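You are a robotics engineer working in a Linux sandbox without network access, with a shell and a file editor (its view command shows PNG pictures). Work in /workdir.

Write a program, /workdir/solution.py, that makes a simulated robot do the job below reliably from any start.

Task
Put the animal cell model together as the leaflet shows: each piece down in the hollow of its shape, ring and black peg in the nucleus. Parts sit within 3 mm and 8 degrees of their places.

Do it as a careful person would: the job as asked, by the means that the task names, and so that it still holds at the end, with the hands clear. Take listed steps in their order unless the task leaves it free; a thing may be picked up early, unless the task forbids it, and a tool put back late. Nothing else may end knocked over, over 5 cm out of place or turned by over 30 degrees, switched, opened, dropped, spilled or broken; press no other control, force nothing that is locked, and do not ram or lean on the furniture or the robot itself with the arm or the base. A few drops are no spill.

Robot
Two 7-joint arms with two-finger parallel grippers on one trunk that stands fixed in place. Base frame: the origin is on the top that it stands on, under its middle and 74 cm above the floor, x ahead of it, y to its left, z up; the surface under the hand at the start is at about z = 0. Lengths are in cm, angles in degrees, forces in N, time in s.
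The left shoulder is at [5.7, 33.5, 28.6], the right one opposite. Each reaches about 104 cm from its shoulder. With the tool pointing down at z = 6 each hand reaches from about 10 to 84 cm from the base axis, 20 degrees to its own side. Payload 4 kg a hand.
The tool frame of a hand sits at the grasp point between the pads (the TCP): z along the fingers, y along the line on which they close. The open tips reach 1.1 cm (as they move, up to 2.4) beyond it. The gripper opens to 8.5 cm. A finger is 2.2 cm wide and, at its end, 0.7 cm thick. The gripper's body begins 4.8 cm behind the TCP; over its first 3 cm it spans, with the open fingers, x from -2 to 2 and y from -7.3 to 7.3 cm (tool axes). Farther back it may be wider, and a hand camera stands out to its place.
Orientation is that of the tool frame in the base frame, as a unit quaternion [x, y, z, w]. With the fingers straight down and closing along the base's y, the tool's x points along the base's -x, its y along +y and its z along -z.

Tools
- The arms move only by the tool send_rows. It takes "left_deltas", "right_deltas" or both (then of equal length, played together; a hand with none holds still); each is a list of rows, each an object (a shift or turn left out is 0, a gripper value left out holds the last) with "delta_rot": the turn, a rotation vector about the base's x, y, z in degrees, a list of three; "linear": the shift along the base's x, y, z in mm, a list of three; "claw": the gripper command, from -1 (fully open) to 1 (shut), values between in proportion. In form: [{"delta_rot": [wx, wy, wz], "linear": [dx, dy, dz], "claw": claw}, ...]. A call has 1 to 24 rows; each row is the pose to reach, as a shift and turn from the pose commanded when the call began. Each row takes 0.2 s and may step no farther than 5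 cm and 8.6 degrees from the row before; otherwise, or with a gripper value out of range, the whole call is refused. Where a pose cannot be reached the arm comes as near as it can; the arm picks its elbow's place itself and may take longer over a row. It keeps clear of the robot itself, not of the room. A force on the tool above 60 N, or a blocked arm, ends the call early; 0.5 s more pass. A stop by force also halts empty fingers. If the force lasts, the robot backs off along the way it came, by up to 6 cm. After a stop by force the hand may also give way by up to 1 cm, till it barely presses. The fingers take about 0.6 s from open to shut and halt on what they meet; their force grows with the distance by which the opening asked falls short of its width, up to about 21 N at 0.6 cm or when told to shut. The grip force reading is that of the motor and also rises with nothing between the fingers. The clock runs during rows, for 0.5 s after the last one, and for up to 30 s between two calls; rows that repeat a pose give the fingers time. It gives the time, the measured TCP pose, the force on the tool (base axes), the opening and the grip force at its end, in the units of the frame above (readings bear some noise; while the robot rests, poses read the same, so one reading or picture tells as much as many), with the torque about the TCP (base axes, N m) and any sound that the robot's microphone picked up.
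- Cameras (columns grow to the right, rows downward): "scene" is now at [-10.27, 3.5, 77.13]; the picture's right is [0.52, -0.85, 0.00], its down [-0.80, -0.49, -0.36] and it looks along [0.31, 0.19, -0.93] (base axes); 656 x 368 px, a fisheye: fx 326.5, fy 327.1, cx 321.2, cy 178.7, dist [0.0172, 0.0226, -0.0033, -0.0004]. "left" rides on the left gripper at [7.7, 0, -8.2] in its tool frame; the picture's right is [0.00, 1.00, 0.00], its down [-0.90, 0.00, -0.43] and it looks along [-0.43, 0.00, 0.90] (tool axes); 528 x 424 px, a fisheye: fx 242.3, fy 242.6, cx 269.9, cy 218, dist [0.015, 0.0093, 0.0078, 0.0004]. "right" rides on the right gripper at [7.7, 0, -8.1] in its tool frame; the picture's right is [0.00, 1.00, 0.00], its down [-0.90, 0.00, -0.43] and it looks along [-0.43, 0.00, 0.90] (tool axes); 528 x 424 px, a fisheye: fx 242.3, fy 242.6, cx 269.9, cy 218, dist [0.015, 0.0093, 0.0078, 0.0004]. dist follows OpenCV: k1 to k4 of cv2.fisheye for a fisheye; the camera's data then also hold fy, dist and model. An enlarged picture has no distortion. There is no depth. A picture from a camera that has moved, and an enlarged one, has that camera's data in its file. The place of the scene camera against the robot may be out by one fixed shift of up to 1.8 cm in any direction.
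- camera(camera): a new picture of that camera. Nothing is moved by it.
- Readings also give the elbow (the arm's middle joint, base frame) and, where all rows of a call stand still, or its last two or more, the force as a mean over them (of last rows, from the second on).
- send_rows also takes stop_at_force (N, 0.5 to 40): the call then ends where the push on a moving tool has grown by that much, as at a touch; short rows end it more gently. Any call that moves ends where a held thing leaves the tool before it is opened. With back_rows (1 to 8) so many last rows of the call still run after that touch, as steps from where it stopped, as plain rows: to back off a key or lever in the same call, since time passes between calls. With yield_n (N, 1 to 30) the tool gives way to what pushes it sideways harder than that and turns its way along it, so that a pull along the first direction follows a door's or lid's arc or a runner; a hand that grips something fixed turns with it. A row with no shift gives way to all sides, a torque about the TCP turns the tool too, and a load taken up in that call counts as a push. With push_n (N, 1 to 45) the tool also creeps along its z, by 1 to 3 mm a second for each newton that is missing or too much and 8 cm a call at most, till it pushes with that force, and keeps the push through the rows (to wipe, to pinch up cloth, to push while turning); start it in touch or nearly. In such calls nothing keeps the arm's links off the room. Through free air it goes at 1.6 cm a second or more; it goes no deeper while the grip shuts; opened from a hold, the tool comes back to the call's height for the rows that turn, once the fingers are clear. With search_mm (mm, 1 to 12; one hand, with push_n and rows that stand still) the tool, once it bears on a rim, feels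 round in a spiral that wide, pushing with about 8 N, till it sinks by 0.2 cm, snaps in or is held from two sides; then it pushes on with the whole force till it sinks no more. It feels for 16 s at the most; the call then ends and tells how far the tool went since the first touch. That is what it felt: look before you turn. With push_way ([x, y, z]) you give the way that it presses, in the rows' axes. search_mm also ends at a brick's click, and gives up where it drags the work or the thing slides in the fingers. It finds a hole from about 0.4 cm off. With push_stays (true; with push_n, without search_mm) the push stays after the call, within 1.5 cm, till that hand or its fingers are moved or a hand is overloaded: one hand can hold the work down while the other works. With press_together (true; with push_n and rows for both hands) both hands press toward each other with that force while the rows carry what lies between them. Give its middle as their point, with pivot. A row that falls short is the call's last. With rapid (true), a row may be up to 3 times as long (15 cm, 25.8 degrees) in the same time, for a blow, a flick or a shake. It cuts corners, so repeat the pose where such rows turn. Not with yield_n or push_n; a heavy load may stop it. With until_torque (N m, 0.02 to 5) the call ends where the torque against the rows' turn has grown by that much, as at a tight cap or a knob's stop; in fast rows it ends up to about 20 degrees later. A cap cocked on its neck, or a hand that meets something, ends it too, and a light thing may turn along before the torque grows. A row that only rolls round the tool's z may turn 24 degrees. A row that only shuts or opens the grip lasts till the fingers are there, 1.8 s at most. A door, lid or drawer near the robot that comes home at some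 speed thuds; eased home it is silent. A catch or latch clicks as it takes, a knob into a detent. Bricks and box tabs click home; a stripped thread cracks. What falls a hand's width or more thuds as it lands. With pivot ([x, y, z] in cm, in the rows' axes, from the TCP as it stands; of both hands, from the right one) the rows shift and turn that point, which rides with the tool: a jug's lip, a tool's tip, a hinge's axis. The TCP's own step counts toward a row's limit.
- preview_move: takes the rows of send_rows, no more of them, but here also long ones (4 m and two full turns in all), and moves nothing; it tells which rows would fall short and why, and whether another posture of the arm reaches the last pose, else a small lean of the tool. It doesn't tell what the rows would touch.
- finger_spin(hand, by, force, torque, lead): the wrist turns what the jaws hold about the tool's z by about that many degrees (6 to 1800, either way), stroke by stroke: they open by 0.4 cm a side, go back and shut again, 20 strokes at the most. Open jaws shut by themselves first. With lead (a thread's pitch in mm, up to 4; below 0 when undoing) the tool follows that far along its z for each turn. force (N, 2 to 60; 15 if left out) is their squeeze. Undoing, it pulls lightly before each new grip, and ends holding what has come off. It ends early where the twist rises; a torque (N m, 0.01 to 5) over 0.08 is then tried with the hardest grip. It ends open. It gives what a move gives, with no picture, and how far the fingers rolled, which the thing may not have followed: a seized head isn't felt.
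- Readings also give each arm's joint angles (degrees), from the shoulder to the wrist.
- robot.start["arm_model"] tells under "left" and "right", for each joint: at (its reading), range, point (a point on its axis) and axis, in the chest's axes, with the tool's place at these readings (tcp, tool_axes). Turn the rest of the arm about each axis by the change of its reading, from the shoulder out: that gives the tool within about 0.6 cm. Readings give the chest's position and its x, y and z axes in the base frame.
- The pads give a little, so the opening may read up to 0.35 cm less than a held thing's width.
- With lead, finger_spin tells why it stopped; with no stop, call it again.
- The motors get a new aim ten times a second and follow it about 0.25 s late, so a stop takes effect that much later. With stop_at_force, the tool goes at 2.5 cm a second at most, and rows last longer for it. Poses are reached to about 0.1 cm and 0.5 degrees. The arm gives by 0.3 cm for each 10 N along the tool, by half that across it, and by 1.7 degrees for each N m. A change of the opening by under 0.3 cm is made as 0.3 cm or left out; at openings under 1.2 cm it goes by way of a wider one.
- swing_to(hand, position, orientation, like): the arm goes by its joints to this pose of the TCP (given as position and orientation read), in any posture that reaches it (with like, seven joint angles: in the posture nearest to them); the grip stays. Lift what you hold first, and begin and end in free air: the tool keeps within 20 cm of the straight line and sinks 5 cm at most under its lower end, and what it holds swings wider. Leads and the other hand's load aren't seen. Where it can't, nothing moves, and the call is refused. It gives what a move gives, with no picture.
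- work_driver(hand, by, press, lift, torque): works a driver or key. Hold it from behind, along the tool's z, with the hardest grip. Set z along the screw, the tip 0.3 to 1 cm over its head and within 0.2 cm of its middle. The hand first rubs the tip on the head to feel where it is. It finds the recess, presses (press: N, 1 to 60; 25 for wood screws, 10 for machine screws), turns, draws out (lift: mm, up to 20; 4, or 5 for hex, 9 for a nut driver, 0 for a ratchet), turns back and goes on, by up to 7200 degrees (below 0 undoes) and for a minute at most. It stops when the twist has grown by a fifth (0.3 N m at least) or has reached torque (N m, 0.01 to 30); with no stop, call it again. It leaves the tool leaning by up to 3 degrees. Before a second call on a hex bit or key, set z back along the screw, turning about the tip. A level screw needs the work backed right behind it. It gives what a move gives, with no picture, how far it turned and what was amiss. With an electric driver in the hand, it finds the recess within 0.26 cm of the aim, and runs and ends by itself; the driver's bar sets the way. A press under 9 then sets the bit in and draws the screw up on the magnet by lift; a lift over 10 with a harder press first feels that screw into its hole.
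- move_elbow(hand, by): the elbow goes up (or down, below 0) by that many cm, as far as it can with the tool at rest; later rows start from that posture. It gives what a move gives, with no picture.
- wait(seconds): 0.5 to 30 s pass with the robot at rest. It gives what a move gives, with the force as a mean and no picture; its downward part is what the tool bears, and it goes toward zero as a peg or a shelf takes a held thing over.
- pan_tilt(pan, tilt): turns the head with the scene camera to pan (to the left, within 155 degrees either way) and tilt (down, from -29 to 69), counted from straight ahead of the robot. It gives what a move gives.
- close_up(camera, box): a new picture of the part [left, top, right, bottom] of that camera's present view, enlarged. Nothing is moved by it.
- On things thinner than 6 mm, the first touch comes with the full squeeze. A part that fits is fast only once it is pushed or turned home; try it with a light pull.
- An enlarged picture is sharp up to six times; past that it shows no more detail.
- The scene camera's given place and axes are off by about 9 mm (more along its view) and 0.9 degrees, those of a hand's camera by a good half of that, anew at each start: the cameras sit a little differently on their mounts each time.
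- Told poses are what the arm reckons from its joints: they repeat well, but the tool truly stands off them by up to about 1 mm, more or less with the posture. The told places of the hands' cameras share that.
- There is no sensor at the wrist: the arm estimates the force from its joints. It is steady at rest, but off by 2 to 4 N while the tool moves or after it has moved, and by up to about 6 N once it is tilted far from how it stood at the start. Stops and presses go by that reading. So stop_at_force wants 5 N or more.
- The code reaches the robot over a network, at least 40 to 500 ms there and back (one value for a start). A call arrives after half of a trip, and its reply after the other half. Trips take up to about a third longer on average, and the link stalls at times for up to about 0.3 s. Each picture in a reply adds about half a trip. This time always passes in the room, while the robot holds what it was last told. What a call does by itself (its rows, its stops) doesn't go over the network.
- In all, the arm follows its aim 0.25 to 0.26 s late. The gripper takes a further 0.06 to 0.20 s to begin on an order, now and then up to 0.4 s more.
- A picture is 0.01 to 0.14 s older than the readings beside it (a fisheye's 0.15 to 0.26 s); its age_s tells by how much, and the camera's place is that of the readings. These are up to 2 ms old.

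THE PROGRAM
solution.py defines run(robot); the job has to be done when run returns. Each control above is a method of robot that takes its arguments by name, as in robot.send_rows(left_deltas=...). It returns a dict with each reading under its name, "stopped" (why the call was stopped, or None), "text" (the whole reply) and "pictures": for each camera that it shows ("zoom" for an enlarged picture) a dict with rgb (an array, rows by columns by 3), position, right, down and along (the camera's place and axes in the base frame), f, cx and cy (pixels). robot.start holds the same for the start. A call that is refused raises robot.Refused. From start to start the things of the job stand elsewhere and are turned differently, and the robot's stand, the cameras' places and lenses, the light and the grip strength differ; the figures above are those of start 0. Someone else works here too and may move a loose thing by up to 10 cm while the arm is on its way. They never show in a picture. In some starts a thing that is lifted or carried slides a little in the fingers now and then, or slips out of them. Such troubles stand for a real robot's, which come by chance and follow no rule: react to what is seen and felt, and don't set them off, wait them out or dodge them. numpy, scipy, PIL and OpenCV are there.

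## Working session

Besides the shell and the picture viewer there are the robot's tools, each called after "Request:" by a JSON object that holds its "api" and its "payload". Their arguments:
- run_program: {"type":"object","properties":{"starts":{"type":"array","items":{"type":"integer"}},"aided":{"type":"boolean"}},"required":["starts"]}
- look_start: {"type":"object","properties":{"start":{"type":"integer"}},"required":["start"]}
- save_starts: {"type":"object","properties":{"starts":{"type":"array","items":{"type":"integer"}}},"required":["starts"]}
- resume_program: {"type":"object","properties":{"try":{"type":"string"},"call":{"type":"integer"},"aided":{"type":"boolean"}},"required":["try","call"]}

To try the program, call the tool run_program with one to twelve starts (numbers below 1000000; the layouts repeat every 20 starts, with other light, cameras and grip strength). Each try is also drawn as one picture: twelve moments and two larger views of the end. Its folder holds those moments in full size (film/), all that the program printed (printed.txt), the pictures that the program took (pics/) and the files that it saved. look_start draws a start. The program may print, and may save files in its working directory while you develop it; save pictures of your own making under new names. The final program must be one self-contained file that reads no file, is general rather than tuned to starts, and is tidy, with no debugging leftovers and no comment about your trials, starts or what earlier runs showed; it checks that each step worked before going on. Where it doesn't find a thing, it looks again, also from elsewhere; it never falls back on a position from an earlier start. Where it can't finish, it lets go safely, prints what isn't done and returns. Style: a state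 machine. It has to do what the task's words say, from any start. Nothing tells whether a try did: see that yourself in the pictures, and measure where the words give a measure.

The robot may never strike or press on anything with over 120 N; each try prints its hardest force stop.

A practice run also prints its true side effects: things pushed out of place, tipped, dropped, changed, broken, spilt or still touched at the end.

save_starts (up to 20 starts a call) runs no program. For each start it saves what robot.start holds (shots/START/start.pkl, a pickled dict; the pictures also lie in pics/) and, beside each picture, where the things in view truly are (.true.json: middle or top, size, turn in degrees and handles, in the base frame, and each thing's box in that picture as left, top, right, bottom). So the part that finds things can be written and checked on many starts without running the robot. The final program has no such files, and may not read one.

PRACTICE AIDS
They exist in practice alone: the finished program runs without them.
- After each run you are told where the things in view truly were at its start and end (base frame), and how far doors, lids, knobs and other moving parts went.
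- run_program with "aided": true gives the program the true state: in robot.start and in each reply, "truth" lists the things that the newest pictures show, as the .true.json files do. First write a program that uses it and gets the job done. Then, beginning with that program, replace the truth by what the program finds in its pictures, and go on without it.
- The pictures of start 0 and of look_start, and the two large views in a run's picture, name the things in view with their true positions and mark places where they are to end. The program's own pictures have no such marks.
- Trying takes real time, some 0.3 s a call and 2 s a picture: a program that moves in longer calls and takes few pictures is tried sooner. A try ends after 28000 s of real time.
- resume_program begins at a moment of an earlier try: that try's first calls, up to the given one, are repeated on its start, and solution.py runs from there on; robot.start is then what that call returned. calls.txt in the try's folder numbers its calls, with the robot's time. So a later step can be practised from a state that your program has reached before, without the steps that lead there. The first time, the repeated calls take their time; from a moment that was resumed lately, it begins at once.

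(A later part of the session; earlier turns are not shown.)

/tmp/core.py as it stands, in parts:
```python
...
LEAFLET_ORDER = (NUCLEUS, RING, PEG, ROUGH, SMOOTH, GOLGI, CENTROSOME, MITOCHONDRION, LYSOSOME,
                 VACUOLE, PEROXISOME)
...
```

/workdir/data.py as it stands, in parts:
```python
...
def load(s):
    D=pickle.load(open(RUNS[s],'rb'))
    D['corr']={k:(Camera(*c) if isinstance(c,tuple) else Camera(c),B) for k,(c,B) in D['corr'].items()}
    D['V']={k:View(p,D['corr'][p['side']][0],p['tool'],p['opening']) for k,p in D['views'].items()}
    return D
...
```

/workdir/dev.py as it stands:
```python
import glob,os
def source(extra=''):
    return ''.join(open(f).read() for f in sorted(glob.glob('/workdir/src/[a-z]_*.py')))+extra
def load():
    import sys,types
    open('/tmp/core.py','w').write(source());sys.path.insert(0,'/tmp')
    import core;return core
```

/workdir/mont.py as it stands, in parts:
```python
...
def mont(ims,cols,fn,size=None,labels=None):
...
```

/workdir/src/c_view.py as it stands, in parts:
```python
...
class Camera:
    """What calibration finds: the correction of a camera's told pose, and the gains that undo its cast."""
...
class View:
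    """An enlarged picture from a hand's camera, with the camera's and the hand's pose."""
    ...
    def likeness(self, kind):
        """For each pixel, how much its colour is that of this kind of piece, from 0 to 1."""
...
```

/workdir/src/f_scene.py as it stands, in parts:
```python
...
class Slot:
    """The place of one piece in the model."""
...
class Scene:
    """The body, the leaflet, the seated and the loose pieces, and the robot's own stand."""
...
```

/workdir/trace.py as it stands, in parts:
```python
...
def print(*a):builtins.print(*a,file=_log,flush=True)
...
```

Request:
{"api": "run_program", "payload": {"starts": [2,3,4], "aided": true}}

```text
start 2: the program ran to its end; ended at 1108 s after 888 calls; force stops 0; side effects: none; picture: runs/009_start2/film.png
truly, at the start (base frame, cm): model nucleus middle [34.3, 44.5, 1.8], turned 175.0 degrees; rough reticulum middle [44.9, 37.5, 1.9], turned -83.0 degrees; smooth reticulum middle [48.4, -13.5, 1.9], turned -12.0 degrees; golgi body middle [45.4, -33.2, 1.9], turned 51.0 degrees; model mitochondrion middle [19.1, 44.3, 1.3], turned 95.0 degrees; model mitochondrion middle [34.5, -13.0, 1.9], turned 77.0 degrees; model mitochondrion middle [20.0, -32.0, 1.7], turned 7.0 degrees; model lysosome middle [28.7, 37.4, 1.9], turned 39.0 degrees; model lysosome middle [30.7, -23.0, 1.9], turned -90.0 degrees; model peroxisome middle [31.8, -33.2, 1.9], turned -126.0 degrees; model vacuole middle [19.8, 25.1, 1.3], turned 168.0 degrees; model centrosome middle [21.2, -13.6, 1.9], turned 65.0 degrees; chromatin ring middle [36.9, 31.4, 1.6], turned -155.0 degrees; model nucleolus middle [35.4, 38.0, 2.2], turned 55.0 degrees; cell model body middle [35.0, 7.0, 1.7], turned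 -90.0 degrees; parts board middle [35.2, -23.0, 0.3], turned -90.0 degrees
truly, at the end (base frame, cm): model nucleus middle [35.6, 8.8, 3.6], turned 84.0 degrees; rough reticulum middle [39.5, 10.9, 3.7], turned -61.0 degrees; smooth reticulum middle [40.7, 1.5, 3.7], turned -111.0 degrees; golgi body middle [33.9, 1.6, 3.7], turned 170.0 degrees; model mitochondrion middle [27.4, 5.5, 3.7], turned 96.0 degrees; model mitochondrion middle [36.5, -3.6, 3.7], turned -155.0 degrees; model mitochondrion middle [33.5, 18.7, 3.7], turned 9.0 degrees; model lysosome middle [40.2, 16.8, 3.7], turned -35.0 degrees; model lysosome middle [31.4, -3.6, 3.7], turned -91.0 degrees; model peroxisome middle [28.7, 0.1, 3.7], turned -80.0 degrees; model vacuole middle [29.3, 15.8, 3.7], turned 55.0 degrees; model centrosome middle [29.2, 11.0, 3.7], turned -77.0 degrees; chromatin ring middle [35.7, 8.8, 5.0], turned 144.0 degrees; model nucleolus middle [35.7, 8.9, 5.6], turned -34.0 degrees; cell model body middle [34.9, 7.0, 1.7], turned -90.0 degrees; parts board middle [35.4, 39.2, 0.3], turned -94.0 degrees
Traceback (most recent call last):
  File "solution.py", line 2322, in run
    try:j.run()
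        ~~~~~^^
  File "solution.py", line 1837, in run
    state = getattr(self, state.name.lower())()
  File "solution.py", line 2314, in g
    if j.arm.link.readings['clock']>LIMIT:raise TimeoutError
                                          ^^^^^^^^^^^^^^^^^^
TimeoutError

13 seated; clock 1108 real 903 cent:align>CARRY cent:align>CARRY cent:align>CARRY vacu:grasp>INSPE vacu:inspe>CHOOS vacu:align>CARRY vacu:align>CARRY vacu:align>CARRY vacu:align>PUT_B vacu:put_b>SET_D vacu:set_d>INSPE pero:revie>CHOOS chro:inspe>CHOOS chro:choos>SEEK chro:seek>CHOOS chro:choos>SEEK chro:seek>CHOOS chro:choos>SEEK chro:seek>CHOOS chro:choos>SEEK chro:seek>CHOOS chro:choos>SEEK chro:seek>CHOOS chro:revie>CHOOS chro:choos>SEEK chro:seek>CHOOS chro:choos>SEEK chro:seek>CHOOS chro:choos>SEEK chro:seek>CHOOS chro:c

start 3: the program ran to its end; ended at 928 s after 828 calls; force stops 0; side effects: none; picture: runs/009_start3/film.png
truly, at the start (base frame, cm): model nucleus middle [31.0, 30.0, 1.8], turned -104.0 degrees; rough reticulum middle [46.0, 34.1, 1.9], turned -156.0 degrees; smooth reticulum middle [51.4, -21.5, 1.5], turned -156.0 degrees; golgi body middle [44.7, -34.3, 1.9], turned 58.0 degrees; model mitochondrion middle [29.1, 50.6, 1.7], turned 98.0 degrees; model mitochondrion middle [42.3, -27.1, 1.9], turned 55.0 degrees; model mitochondrion middle [23.1, -26.9, 1.9], turned -151.0 degrees; model lysosome middle [22.2, 31.5, 1.9], turned -113.0 degrees; model lysosome middle [30.6, -20.6, 1.9], turned -96.0 degrees; model peroxisome middle [36.9, -33.5, 1.9], turned -100.0 degrees; model vacuole middle [26.2, 42.2, 1.9], turned -85.0 degrees; model centrosome middle [28.5, -13.1, 1.9], turned -150.0 degrees; chromatin ring middle [35.8, 43.0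, 1.6], turned -106.0 degrees; model nucleolus middle [37.0, 50.8, 1.6], turned 2.0 degrees; cell model body middle [29.0, 8.4, 1.7], turned 21.0 degrees; parts board middle [35.0, -23.5, 0.3], turned -90.0 degrees
truly, at the end (base frame, cm): model nucleus middle [27.2, 8.4, 3.6], turned -175.0 degrees; rough reticulum middle [23.8, 11.2, 3.7], turned 50.0 degrees; smooth reticulum middle [32.2, 15.7, 3.7], turned 0.0 degrees; golgi body middle [34.5, 9.5, 3.7], turned -79.0 degrees; model mitochondrion middle [38.4, 13.7, 3.7], turned -45.0 degrees; model mitochondrion middle [18.6, 3.0, 3.7], turned 120.0 degrees; model mitochondrion middle [33.0, 1.9, 3.7], turned -155.0 degrees; model lysosome middle [18.0, 10.0, 3.7], turned -155.0 degrees; model lysosome middle [40.2, 8.8, 3.7], turned -75.0 degrees; model peroxisome middle [37.7, 5.0, 3.7], turned -89.0 degrees; model vacuole middle [22.9, 0.1, 3.7], turned -14.0 degrees; model centrosome middle [27.3, 1.7, 3.7], turned 35.0 degrees; chromatin ring middle [27.2, 8.3, 5.0], turned 124.0 degrees; model nucleolus middle [37.0, 50.8, 1.6], turned 2.0 degrees; cell model body middle [29.0, 8.4, 1.7], turned 21.0 degrees; parts board middle [35.0, 37.5, 0.3], turned -90.0 degrees
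13 seated; clock 928 real 795 blac:inspe>CHOOS blac:inspe>CHOOS blac:inspe>CHOOS blac:inspe>CHOOS blac:inspe>CHOOS blac:inspe>CHOOS blac:inspe>CHOOS blac:inspe>CHOOS blac:inspe>CHOOS blac:inspe>CHOOS blac:inspe>CHOOS blac:inspe>CHOOS blac:inspe>CHOOS blac:inspe>CHOOS mito:align>CARRY vacu:grasp>INSPE vacu:inspe>CHOOS pero:align>CARRY pero:align>CARRY pero:align>CARRY pero:align>PUT_B pero:put_b>SET_D pero:set_d>INSPE pero:revie>CHOOS blac:inspe>CHOOS blac:inspe>CHOOS blac:inspe>CHOOS blac:inspe>CHOOS blac:inspe>CHOOS blac:in

start 4: the program ran to its end; ended at 1114 s after 1021 calls; force stops 0; side effects: none; picture: runs/009_start4/film.png
truly, at the start (base frame, cm): model nucleus middle [23.6, 27.9, 1.8], turned -134.0 degrees; rough reticulum middle [46.9, 39.6, 1.9], turned -108.0 degrees; smooth reticulum middle [48.2, -31.6, 1.9], turned -113.0 degrees; golgi body middle [44.8, -39.5, 1.9], turned -54.0 degrees; model mitochondrion middle [40.2, 37.0, 1.9], turned 104.0 degrees; model mitochondrion middle [38.6, -32.6, 1.9], turned -92.0 degrees; model mitochondrion middle [41.1, -46.8, 1.5], turned 158.0 degrees; model lysosome middle [44.1, 30.4, 1.9], turned 103.0 degrees; model lysosome middle [30.8, -32.1, 1.9], turned -96.0 degrees; model peroxisome middle [38.4, -40.3, 1.9], turned -113.0 degrees; model vacuole middle [27.7, 19.8, 1.9], turned 55.0 degrees; model centrosome middle [23.7, -41.2, 1.9], turned 140.0 degrees; chromatin ring middle [20.8, 37.0, 1.4], turned -39.0 degrees; model nucleolus middle [44.1, 16.2, 2.2], turned -28.0 degrees; cell model body middle [27.5, -2.8, 1.7], turned 163.0 degrees; leaflet middle [62.5, -3.0, 13.3], turned -90.0 degrees
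truly, at the end (base frame, cm): model nucleus middle [28.9, -4.0, 3.6], turned 120.0 degrees; rough reticulum middle [29.9, -8.2, 3.7], turned -166.0 degrees; smooth reticulum middle [20.4, -6.7, 3.7], turned 143.0 degrees; golgi body middle [22.5, -0.3, 3.7], turned 63.0 degrees; model mitochondrion middle [16.7, -1.3, 3.7], turned 98.0 degrees; model mitochondrion middle [28.2, 4.8, 3.7], turned -11.0 degrees; model mitochondrion middle [39.1, -4.8, 3.7], turned -96.0 degrees; model lysosome middle [18.2, 3.7, 3.7], turned -18.0 degrees; model lysosome middle [35.3, -10.7, 3.7], turned -113.0 degrees; model peroxisome middle [22.7, 5.2, 3.7], turned -7.0 degrees; model vacuole middle [37.5, 0.2, 3.7], turned -52.0 degrees; model centrosome middle [32.8, 1.5, 3.7], turned 179.0 degrees; chromatin ring middle [28.9, -4.0, 5.0], turned 30.0 degrees; model nucleolus middle [44.1, 16.2, 2.2], turned -28.0 degrees; cell model body middle [27.5, -2.8, 1.7], turned 163.0 degrees; parts board middle [35.3, -32.6, 0.3], turned -96.0 degrees
Traceback (most recent call last):
  File "solution.py", line 2322, in run
    try:j.run()
        ~~~~~^^
  File "solution.py", line 1837, in run
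    state = getattr(self, state.name.lower())()
  File "solution.py", line 2314, in g
    if j.arm.link.readings['clock']>LIMIT:raise TimeoutError
                                          ^^^^^^^^^^^^^^^^^^
TimeoutError

12 seated; clock 1114 real 1044 chro:carry>SET_D chro:set_d>INSPE chro:check>INSPE chro:inspe>CHOOS chro:choos>SEEK chro:seek>CHOOS chro:choos>SEEK chro:seek>CHOOS chro:choos>SEEK chro:seek>CHOOS chro:inspe>CHOOS chro:choos>SEEK chro:seek>CHOOS chro:inspe>CHOOS chro:choos>SEEK chro:seek>CHOOS cent:inser>ALIGN mito:inspe>CHOOS mito:plan>INSPE mito:plan>CHOOS mito:inspe>CHOOS mito:inser>ALIGN mito:check>INSPE pero:align>CARRY pero:align>CARRY pero:align>CARRY pero:align>PUT_B pero:put_b>SET_D pero:set_d>INSPE pero:align>CARRY pe
```

```bash
cd /workdir && head -135 runs/009_start2/log.txt | cut -c1-170
```

```text
10 r  start->FIND_BODY cpu0.0 
    body [0] [0.06, -0.12, 0.0] -0.2 s0.39 n217
    body [0] [-0.0, -0.03, 0.41] -0.1 s1.00 n557
    body [0] [-0.0, -0.0, 0.0] 0.0 s0.39 n218
    leaflet [53.2, 7.2] 0.40
    leaflet [53.0, 7.4] 0.75
17 r  find_body->CALIBRATE cpu0.9 
    body [2] [-0.29, 0.15, 0.38] -0.1 s1.00 n558
    body [3] [0.08, -0.19, 0.54] 0.0 s1.00 n291
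    body [4] [0.29, -0.15, 0.46] -0.0 s1.00 n295
    body [5] [-0.15, -0.51, 0.52] 0.1 s0.98 n472
    cal 4 [-0.44, -0.2, 0.46, -0.31, 0.09, 0.68] [35.1, 6.92, -0.0] -90.9 e0.015 [1.07, 1.0, 0.93]
    leaflet [52.8, 6.8] 0.86
31 r  calibrate->SURVEY cpu1.0 
48 l  survey->CALIBRATE cpu1.4 
    body [12] [-0.16, -0.02, 0.34] 0.1 s1.00 n558
    body [13] [-0.05, -0.07, 0.4] 0.0 s1.00 n277
    body [14] [-0.04, -0.17, 0.46] 0.1 s0.98 n279
    body [15] [-0.11, -0.05, 0.39] -0.0 s0.97 n467
    cal 4 [0.07, -0.06, 0.39, -0.03, -0.18, -0.19] [35.03, 6.89, -0.01] -90.7 e0.013 [1.0, 1.0, 0.95]
63 l  calibrate->SURVEY cpu0.7 
72 l  survey->CHOOSE cpu1.4 
72 l nucleu choose->INSPECT cpu0.0 [34.0, 44.0, 2.0]
    fit [22, 23] q0.88 [34.32, 44.45, 1.89] lean 179
    fit [22, 23, 24, 25] q0.77 [34.33, 44.46, 1.88] lean 0
90 l nucleu inspect->PLAN cpu2.1 
90 l nucleu plan->GRASP cpu0.1 slot [36.0, 9.0] tilt 0/0 w5.60 +1.7/1.2 c0.6
    refit [26] nucleu q0.86 n144 [0.01, -0.01, 0.0] [-0.0, 0.0, 0.0]
    feel True [-0.04, 0.01, -0.03] F [-1.4, 0.7, 0.0] w 7.32
    grip 0 -> 5.6 25.8
101 l nucleu grasp->CARRY cpu0.1 
105 l nucleu carry->ALIGN cpu0.0 
    refit [27] nucleu q0.90 n110 [0.07, -0.01, 0.02] [0.0, 0.4, -0.0]
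    body [27] [-0.01, 0.04, 0.05] -0.0 s0.92 n112
    feel True [0.01, 0.03, -0.02] F [-0.9, -0.2, 0.1] w 5.6
    refit [28] nucleu q0.89 n110 [0.03, 0.0, -0.02] [0.1, 0.1, -0.0]
    body [28] [0.01, -0.02, 0.01] -0.0 s0.95 n94
    feel True [0.0, 0.07, 0.02] F [-1.1, -0.2, 0.0] w 5.6
110 l nucleu align->INSERT cpu0.2 
    feel True [0.0, -0.02, 0.07] F [-1.0, 1.7, 4.4] w 5.6
    grip 6.8 -> 6.8 0.1
115 l nucleu insert->CHECK cpu0.0 
    body [29] [-0.01, 0.01, -0.01] 0.1 s0.92 n129
    refit [29] nucleu q0.72 n125 [-0.03, 0.05, 0.0] [0.0, 0.0, -0.0]
115 l nucleu check->CHOOSE cpu0.1 
115 l chroma choose->INSPECT cpu0.0 [37.0, 31.0, 2.0]
    fit [30, 31] q0.64 [36.84, 31.3, 1.67] lean 8
122 l chroma inspect->PLAN cpu0.8 
122 l chroma plan->GRASP cpu0.1 slot [36.0, 9.0] tilt -8/0 w4.00 +1.7/1.2 c1.2
    refit [32] chroma q0.67 n108 [0.15, -0.05, -0.0] [-0.0, -0.0, 0.0]
    feel True [-0.06, 0.0, -0.12] F [-1.0, 0.7, 1.2] w 5.68
    grip 0 -> 4.0 26.0
134 l chroma grasp->CARRY cpu0.1 
137 l chroma carry->ALIGN cpu0.0 
    refit [33] chroma q0.88 n80 [0.01, 0.02, 0.08] [0.1, 8.1, -0.0]
    body [33] [0.0, -0.01, -0.01] 0.1 s0.93 n132
    feel True [0.07, 0.01, -0.04] F [-0.3, 0.4, 1.1] w 4.0
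    refit [34] chroma q0.92 n79 [-0.03, 0.02, -0.0] [0.1, 0.4, -0.0]
    body [34] [-0.01, 0.0, 0.02] -0.0 s0.89 n116
    feel True [0.04, 0.02, -0.08] F [-0.3, 0.3, 0.2] w 4.0
141 l chroma align->INSERT cpu0.3 
    feel True [0.09, -0.01, 0.25] F [-1.1, 0.8, 5.4] w 4.0
    grip 5.2 -> 5.24 0.0
146 l chroma insert->CHECK cpu0.0 
    body [35] [0.0, 0.01, -0.04] -0.0 s0.90 n169
    refit [35] chroma q0.49 n108 [0.03, 0.31, -0.0] [0.0, -0.0, -0.0]
    body [36, 37] [0.01, -0.04, 0.06] -0.1 s0.96 n459
    refit [36, 37] chroma q0.70 n199 [0.08, 0.1, 0.21] [-0.7, -0.4, 0.0]
153 l chroma check->CHOOSE cpu0.4 
153 l black  choose->INSPECT cpu0.0 [35.0, 38.0, 2.0]
    fit [38, 39] q0.84 [35.43, 37.92, 2.26] lean 0
159 l black  inspect->PLAN cpu0.5 
159 l black  plan->GRASP cpu0.1 slot [36.0, 9.0] tilt 0/0 w1.60 +1.7/1.2 c0.5
    refit [40] black  q0.90 n54 [-0.03, 0.0, 0.0] [-0.0, 0.0, 0.0]
    feel True [0.08, -0.01, 0.02] F [-1.0, -0.5, 0.3] w 3.28
    grip 0 -> 1.56 25.9
168 l black  grasp->CARRY cpu0.1 
172 l black  carry->ALIGN cpu0.0 
    refit [41] black  q0.84 n23 [-0.01, 0.0, 0.0] [-0.1, 0.1, 0.0]
    body [41] [0.0, 0.04, -0.03] 0.1 s0.84 n139
    feel True [0.04, -0.09, -0.06] F [-0.6, -1.0, 1.2] w 1.56
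    refit [42] black  q0.77 n23 [-0.01, 0.0, -0.02] [-0.1, 0.4, 0.0]
    body [42] [0.02, -0.01, 0.02] 0.0 s0.87 n126
    feel True [-0.01, -0.02, -0.03] F [-1.2, -0.5, 1.0] w 1.56
176 l black  align->INSERT cpu0.2 
    feel True [0.03, 0.06, 0.23] F [-1.3, 2.2, 5.7] w 1.56
    grip 2.8 -> 2.76 0.0
182 l black  insert->CHECK cpu0.0 
    body [43] [-0.03, 0.0, -0.02] -0.0 s0.86 n122
    refit [43] black  q0.61 n36 [0.2, 0.15, 0.0] [0.0, -0.0, -0.0]
182 l black  check->CHOOSE cpu0.1 
182 l rough  choose->INSPECT cpu0.0 [44.0, 38.0, 2.0]
    fit [44, 45] q0.81 [46.1, 37.59, 2.03] lean 0
190 l rough  inspect->PLAN cpu1.0 
190 l rough  plan->GRASP cpu0.1 slot [40.0, 11.0] tilt 0/0 w2.33 +1.7/0.7 c5.3
    refit [46] rough  q0.78 n155 [0.0, -0.02, -0.0] [-0.0, -0.0, 0.5]
    feel True [-0.05, -0.04, -0.03] F [0.1, 1.5, -0.7] w 4.04
    grip 0 -> 2.32 26.2
200 l rough  grasp->CARRY cpu0.1 
205 l rough  carry->ALIGN cpu0.0 
    refit [47] rough  q0.78 n96 [0.01, 0.03, 0.06] [0.0, 1.0, -1.4]
    body [47] [0.0, -0.01, -0.01] -0.0 s0.94 n90
    feel True [-0.04, -0.02, -0.02] F [-1.1, -0.8, -0.2] w 2.32
    refit [48] rough  q0.81 n96 [0.0, 0.0, -0.02] [0.2, 0.3, -0.0]
    body [48] [-0.02, 0.01, 0.01] -0.0 s0.92 n78
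    feel True [-0.01, 0.01, 0.01] F [-0.6, -0.1, 0.0] w 2.32
210 l rough  align->INSERT cpu0.2 
    feel True [0.06, -0.04, 0.15] F [-1.7, 0.3, 2.3] w 2.32
    grip 3.03 -> 3.08 0.1
214 l rough  insert->CHECK cpu0.0 
    body [49] [0.02, -0.0, -0.04] 0.0 s0.93 n105
    refit [49] rough  q0.69 n140 [0.05, -0.05, 0.0] [-0.0, -0.0, -1.0]
214 l rough  check->CHOOSE cpu0.1 
214 l smooth choose->INSPECT cpu0.0 [48.0, -14.0, 2.0]
    fit [50, 51] q0.87 [48.09, -14.08, 1.98] lean 0
220 l smooth inspect->PLAN cpu1.0 
220 l smooth plan->GRASP cpu0.0 slot [40.0, 2.0] tilt 0/0 w1.42 +1.7/1.2 c1.5
    refit [52] smooth q0.87 n102 [0.02, -0.01, 0.0] [-0.0, 0.0, -0.0]
    feel True [-0.03, -0.08, -0.06] F [-0.6, 0.9, -0.2] w 3.12
    grip 0 -> 1.44 26.0
233 l smooth grasp->CARRY cpu0.1 
237 l smooth carry->ALIGN cpu0.0 
    refit [53] smooth q0.83 n79 [0.03, -0.03, 0.08] [0.0, -0.2, -1.9]
    body [53] [-0.02, -0.02, 0.02] -0.0 s0.95 n114
    feel True [0.02, -0.01, 0.01] F [-0.2, -0.1, 0.6] w 1.44
    refit [54] smooth q0.86 n79 [-0.0, -0.0, 0.02] [-0.1, 0.4, -0.2]
    body [54] [0.0, 0.02, 0.01] 0.0 s0.94 n91
    feel True [-0.0, -0.03, -0.03] F [-0.5, 0.7, -0.5] w 1.44
242 l smooth align->INSERT cpu0.2 
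    feel True [-0.04, -0.01, 0.03] F [0.2, 0.2, 1.4] w 1.44
    grip 2.62 -> 2.64 0.1
247 l smooth insert->CHECK cpu0.0 
    body [55] [-0.0, -0.01, -0.02] -0.0 s0.82 n98
    refit [55] smooth q0.81 n85 [-0.05, -0.01, 0.0] [-0.0, -0.0, -0.6]
247 l smooth check->CHOOSE cpu0.1 
```

```bash
cd /workdir && cat > lg.py <<'E'
import sys,re
# usage: lg.py run pattern [maxblocks]   prints state blocks whose header matches
blocks=[];cur=[]
import glob
for l in open(glob.glob(f'/workdir/runs/*{sys.argv[1]}/log.txt')[-1] if not sys.argv[1].startswith('runs') else sys.argv[1]):
    cur.append(l.rstrip()[:190])
    if re.match(r'\d+ [lr] ',l):blocks.append(cur);cur=[]
if cur:blocks.append(cur)
n=0
for b in blocks:
    if re.search(sys.argv[2],b[-1]):
        print('\n'.join(b));n+=1
        if len(sys.argv)>3 and n>=int(sys.argv[3]):break
E
python3 lg.py 009_start2 'cent.*align' 2; python3 lg.py 009_start2 'vacu.*(grasp|inspe|align)' 6;  python3 lg.py 009_start3 'black.*inspe' 2; python3 lg.py 009_start4 'mito.*(inspe.*CHOO|plan.*(INS|CHO)|insert->AL|check->INS)' 6;  python3 lg.py 009_start4 'cent.*insert' 2
cat > rec.py <<'E'
from data import *
import glob
def rec(run):
    R=pickle.load(open(sorted(glob.glob(f'runs/*{run}/rec.pkl'))[-1],'rb'));return R
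def view(r):
    return View(dict(r['picture'],rgb=cv2.imdecode(r['png'],1)),Camera(*r['camera']),r['tool'],r['opening'])
KN={k.name:k for k in LEAFLET_ORDER}
def scene(r):
    sc=Scene([(6,33,28.6),(6,-33,28.6)]);sc.body,sc.leaflet=r['body'],r['leaflet'];sc.seated={Slot(KN[n],i):p for (n,i),p in r['seated'].items()};return sc
def show(items,cols=4,size=380,fn='v/a.png',like=False):
    ims=[];lab=[]
    for run,ns in items:
        R=rec(run)
        for n in ns:
            v=view(R[n]);ims.append(v.rgb);lab.append(f"{run[-4:]} {n} {R[n]['state']}")
            if like:ims.append((v.likeness(KN[R[n]['kind']])*255).astype(np.uint8));lab.append('')
    mont(ims,cols,fn,(size,size),lab)
E
```

```text
    refit [65] centro q0.75 n30 [0.07, 0.06, 0.05] [-0.0, 0.3, -0.2]
    body [65] [-0.04, 0.01, 0.02] -0.0 s0.73 n61
    feel True [-0.03, -0.0, 0.04] F [0.7, 0.3, 1.4] w 2.6
    refit [66] centro q0.79 n31 [0.03, -0.01, 0.0] [-0.1, 0.5, -0.0]
    body [66] [-0.36, 0.74, -0.69] 3.1 s0.46 n38
    body [67] [-0.14, 0.09, 0.0] -0.9 s0.68 n380
    body [67] [-0.04, 0.02, -0.15] -0.0 s0.78 n387
    body [67] [-0.0, -0.0, 0.0] -0.0 s0.76 n381
321 r centro align->CARRY cpu0.6
    refit [68] centro q0.76 n30 [-0.02, 0.02, -0.01] [-0.0, -0.2, -0.2]
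    body [68] [-0.04, 0.07, 0.01] -0.0 s0.72 n61
    feel True [-0.02, -0.02, -0.04] F [-0.3, 0.0, 0.9] w 2.6
    refit [69] centro q0.81 n30 [0.01, 0.01, -0.0] [-0.1, 0.3, -0.0]
    body [69] [-0.39, 0.68, -0.7] 3.0 s0.42 n35
    body [70] [-0.13, 0.09, 0.0] -0.9 s0.67 n373
    body [70] [-0.04, 0.02, -0.16] -0.0 s0.78 n387
    body [70] [-0.0, -0.0, 0.0] -0.0 s0.75 n374
333 r centro align->CARRY cpu0.6
    ! preview right hand would fall short: row 21, 22, 23, 24 (row 21: the arm would meet the robot's body; short by 1.1 cm and 146.0 degrees; another posture of the arm reaches the last pos
    ! preview right hand would fall short: row 22, 23, 24 (row 22: the arm would meet the robot's body; short by 1.3 cm and 157.0 degrees; another posture of the arm reaches the last pose)
    ! preview right hand would fall short: row 20, 21, 22, 23, 24 (row 20: the arm would meet the robot's body; short by 1.8 cm and 132.0 degrees; another posture of the arm reaches the last
    ! preview right hand would fall short: row 24 (row 24: the arm would meet the robot's body; short by 1.5 cm and 169.0 degrees; another posture of the arm reaches the last pose)
    ! preview right hand would fall short: row 20, 21, 22, 23, 24 (row 20: the arm would meet the robot's body; short by 2.0 cm and 137.0 degrees; another posture of the arm reaches the last
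    fit [107, 108] q0.88 [19.88, 25.05, 1.45] lean 0
561 r vacuol inspect->PLAN cpu0.9
    refit [109] vacuol q0.04 n66 [-0.06, -0.13, 0.0] [0.0, -0.0, -0.5]
565 r vacuol grasp->INSPECT cpu0.1
    ! preview right hand would fall short: row 3, 4 (row 3: the arm would meet the other arm; short by 0.4 cm and 1.0 degrees; no clear posture reaches the last pose from here; it does with 
572 r vacuol inspect->CHOOSE cpu0.3
    fit [112, 113] q0.91 [12.47, 23.56, 1.44] lean 0
578 r vacuol inspect->PLAN cpu0.8
    refit [114] vacuol q0.90 n66 [0.07, -0.05, -0.0] [-0.0, -0.0, 0.2]
    feel True [0.06, 0.0, 0.04] F [-0.2, -0.4, 3.1] w 4.2
    grip 0 -> 2.48 26.2
589 r vacuol grasp->CARRY cpu0.1
    refit [115] vacuol q0.91 n40 [-0.01, 0.02, 0.02] [-0.4, -0.0, 0.2]
    body [115] [-0.69, -0.38, -0.51] -2.5 s0.35 n33
    body [116] [-0.13, 0.08, 0.0] -0.8 s0.49 n271
    body [116] [-0.05, 0.01, -0.15] -0.1 s0.70 n297
    body [116] [-0.01, -0.0, 0.0] -0.0 s0.62 n269
598 r vacuol align->CARRY cpu0.5
133 l black  inspect->CHOOSE cpu0.4
140 l black  inspect->CHOOSE cpu0.4
462 r mitoch inspect->CHOOSE cpu0.3
517 l mitoch plan->INSPECT cpu0.4
540 l mitoch plan->CHOOSE cpu0.3
    body [165, 166] [-0.03, 0.01, -0.15] -0.1 s0.81 n238
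    fit [165, 166] q0.65 [28.08, 5.0, 2.76] lean 158
    fit [165, 166, 167, 169] q0.39 [28.16, 4.8, 2.54] lean 165
560 l mitoch inspect->CHOOSE cpu2.5
    ! send_rows stopped in row 5 (left hand): the force on the tool changed by as much as was asked; the commanded pose now li
    feel False [0.02, -0.01, 1.79] F [1.0, 0.8, -2.3] w 2.08
590 l mitoch insert->ALIGN cpu0.0
    body [177] [-0.03, 0.01, 0.05] -0.0 s0.70 n66
    refit [177] mitoch q0.38 n69 [0.13, 0.03, 0.0] [0.0, 0.0, -4.0]
    body [178, 179] [0.01, -0.04, -0.1] -0.0 s0.63 n168
    refit [178, 179] mitoch q0.64 n147 [0.25, -0.03, 0.42] [-4.5, -11.9, -2.4]
620 l mitoch check->INSPECT cpu0.4
    ! send_rows stopped in row 5 (right hand): the force on the tool changed by as much as was asked; the commanded pose now l
    feel False [-0.04, 0.05, 0.66] F [1.2, -0.4, 1.7] w 2.6
446 r centro insert->ALIGN cpu0.0
    feel True [0.08, -0.01, 0.03] F [4.9, -0.6, 2.4] w 2.6
    grip 3.8 -> 3.8 0.1
454 r centro insert->CHECK cpu0.0
```

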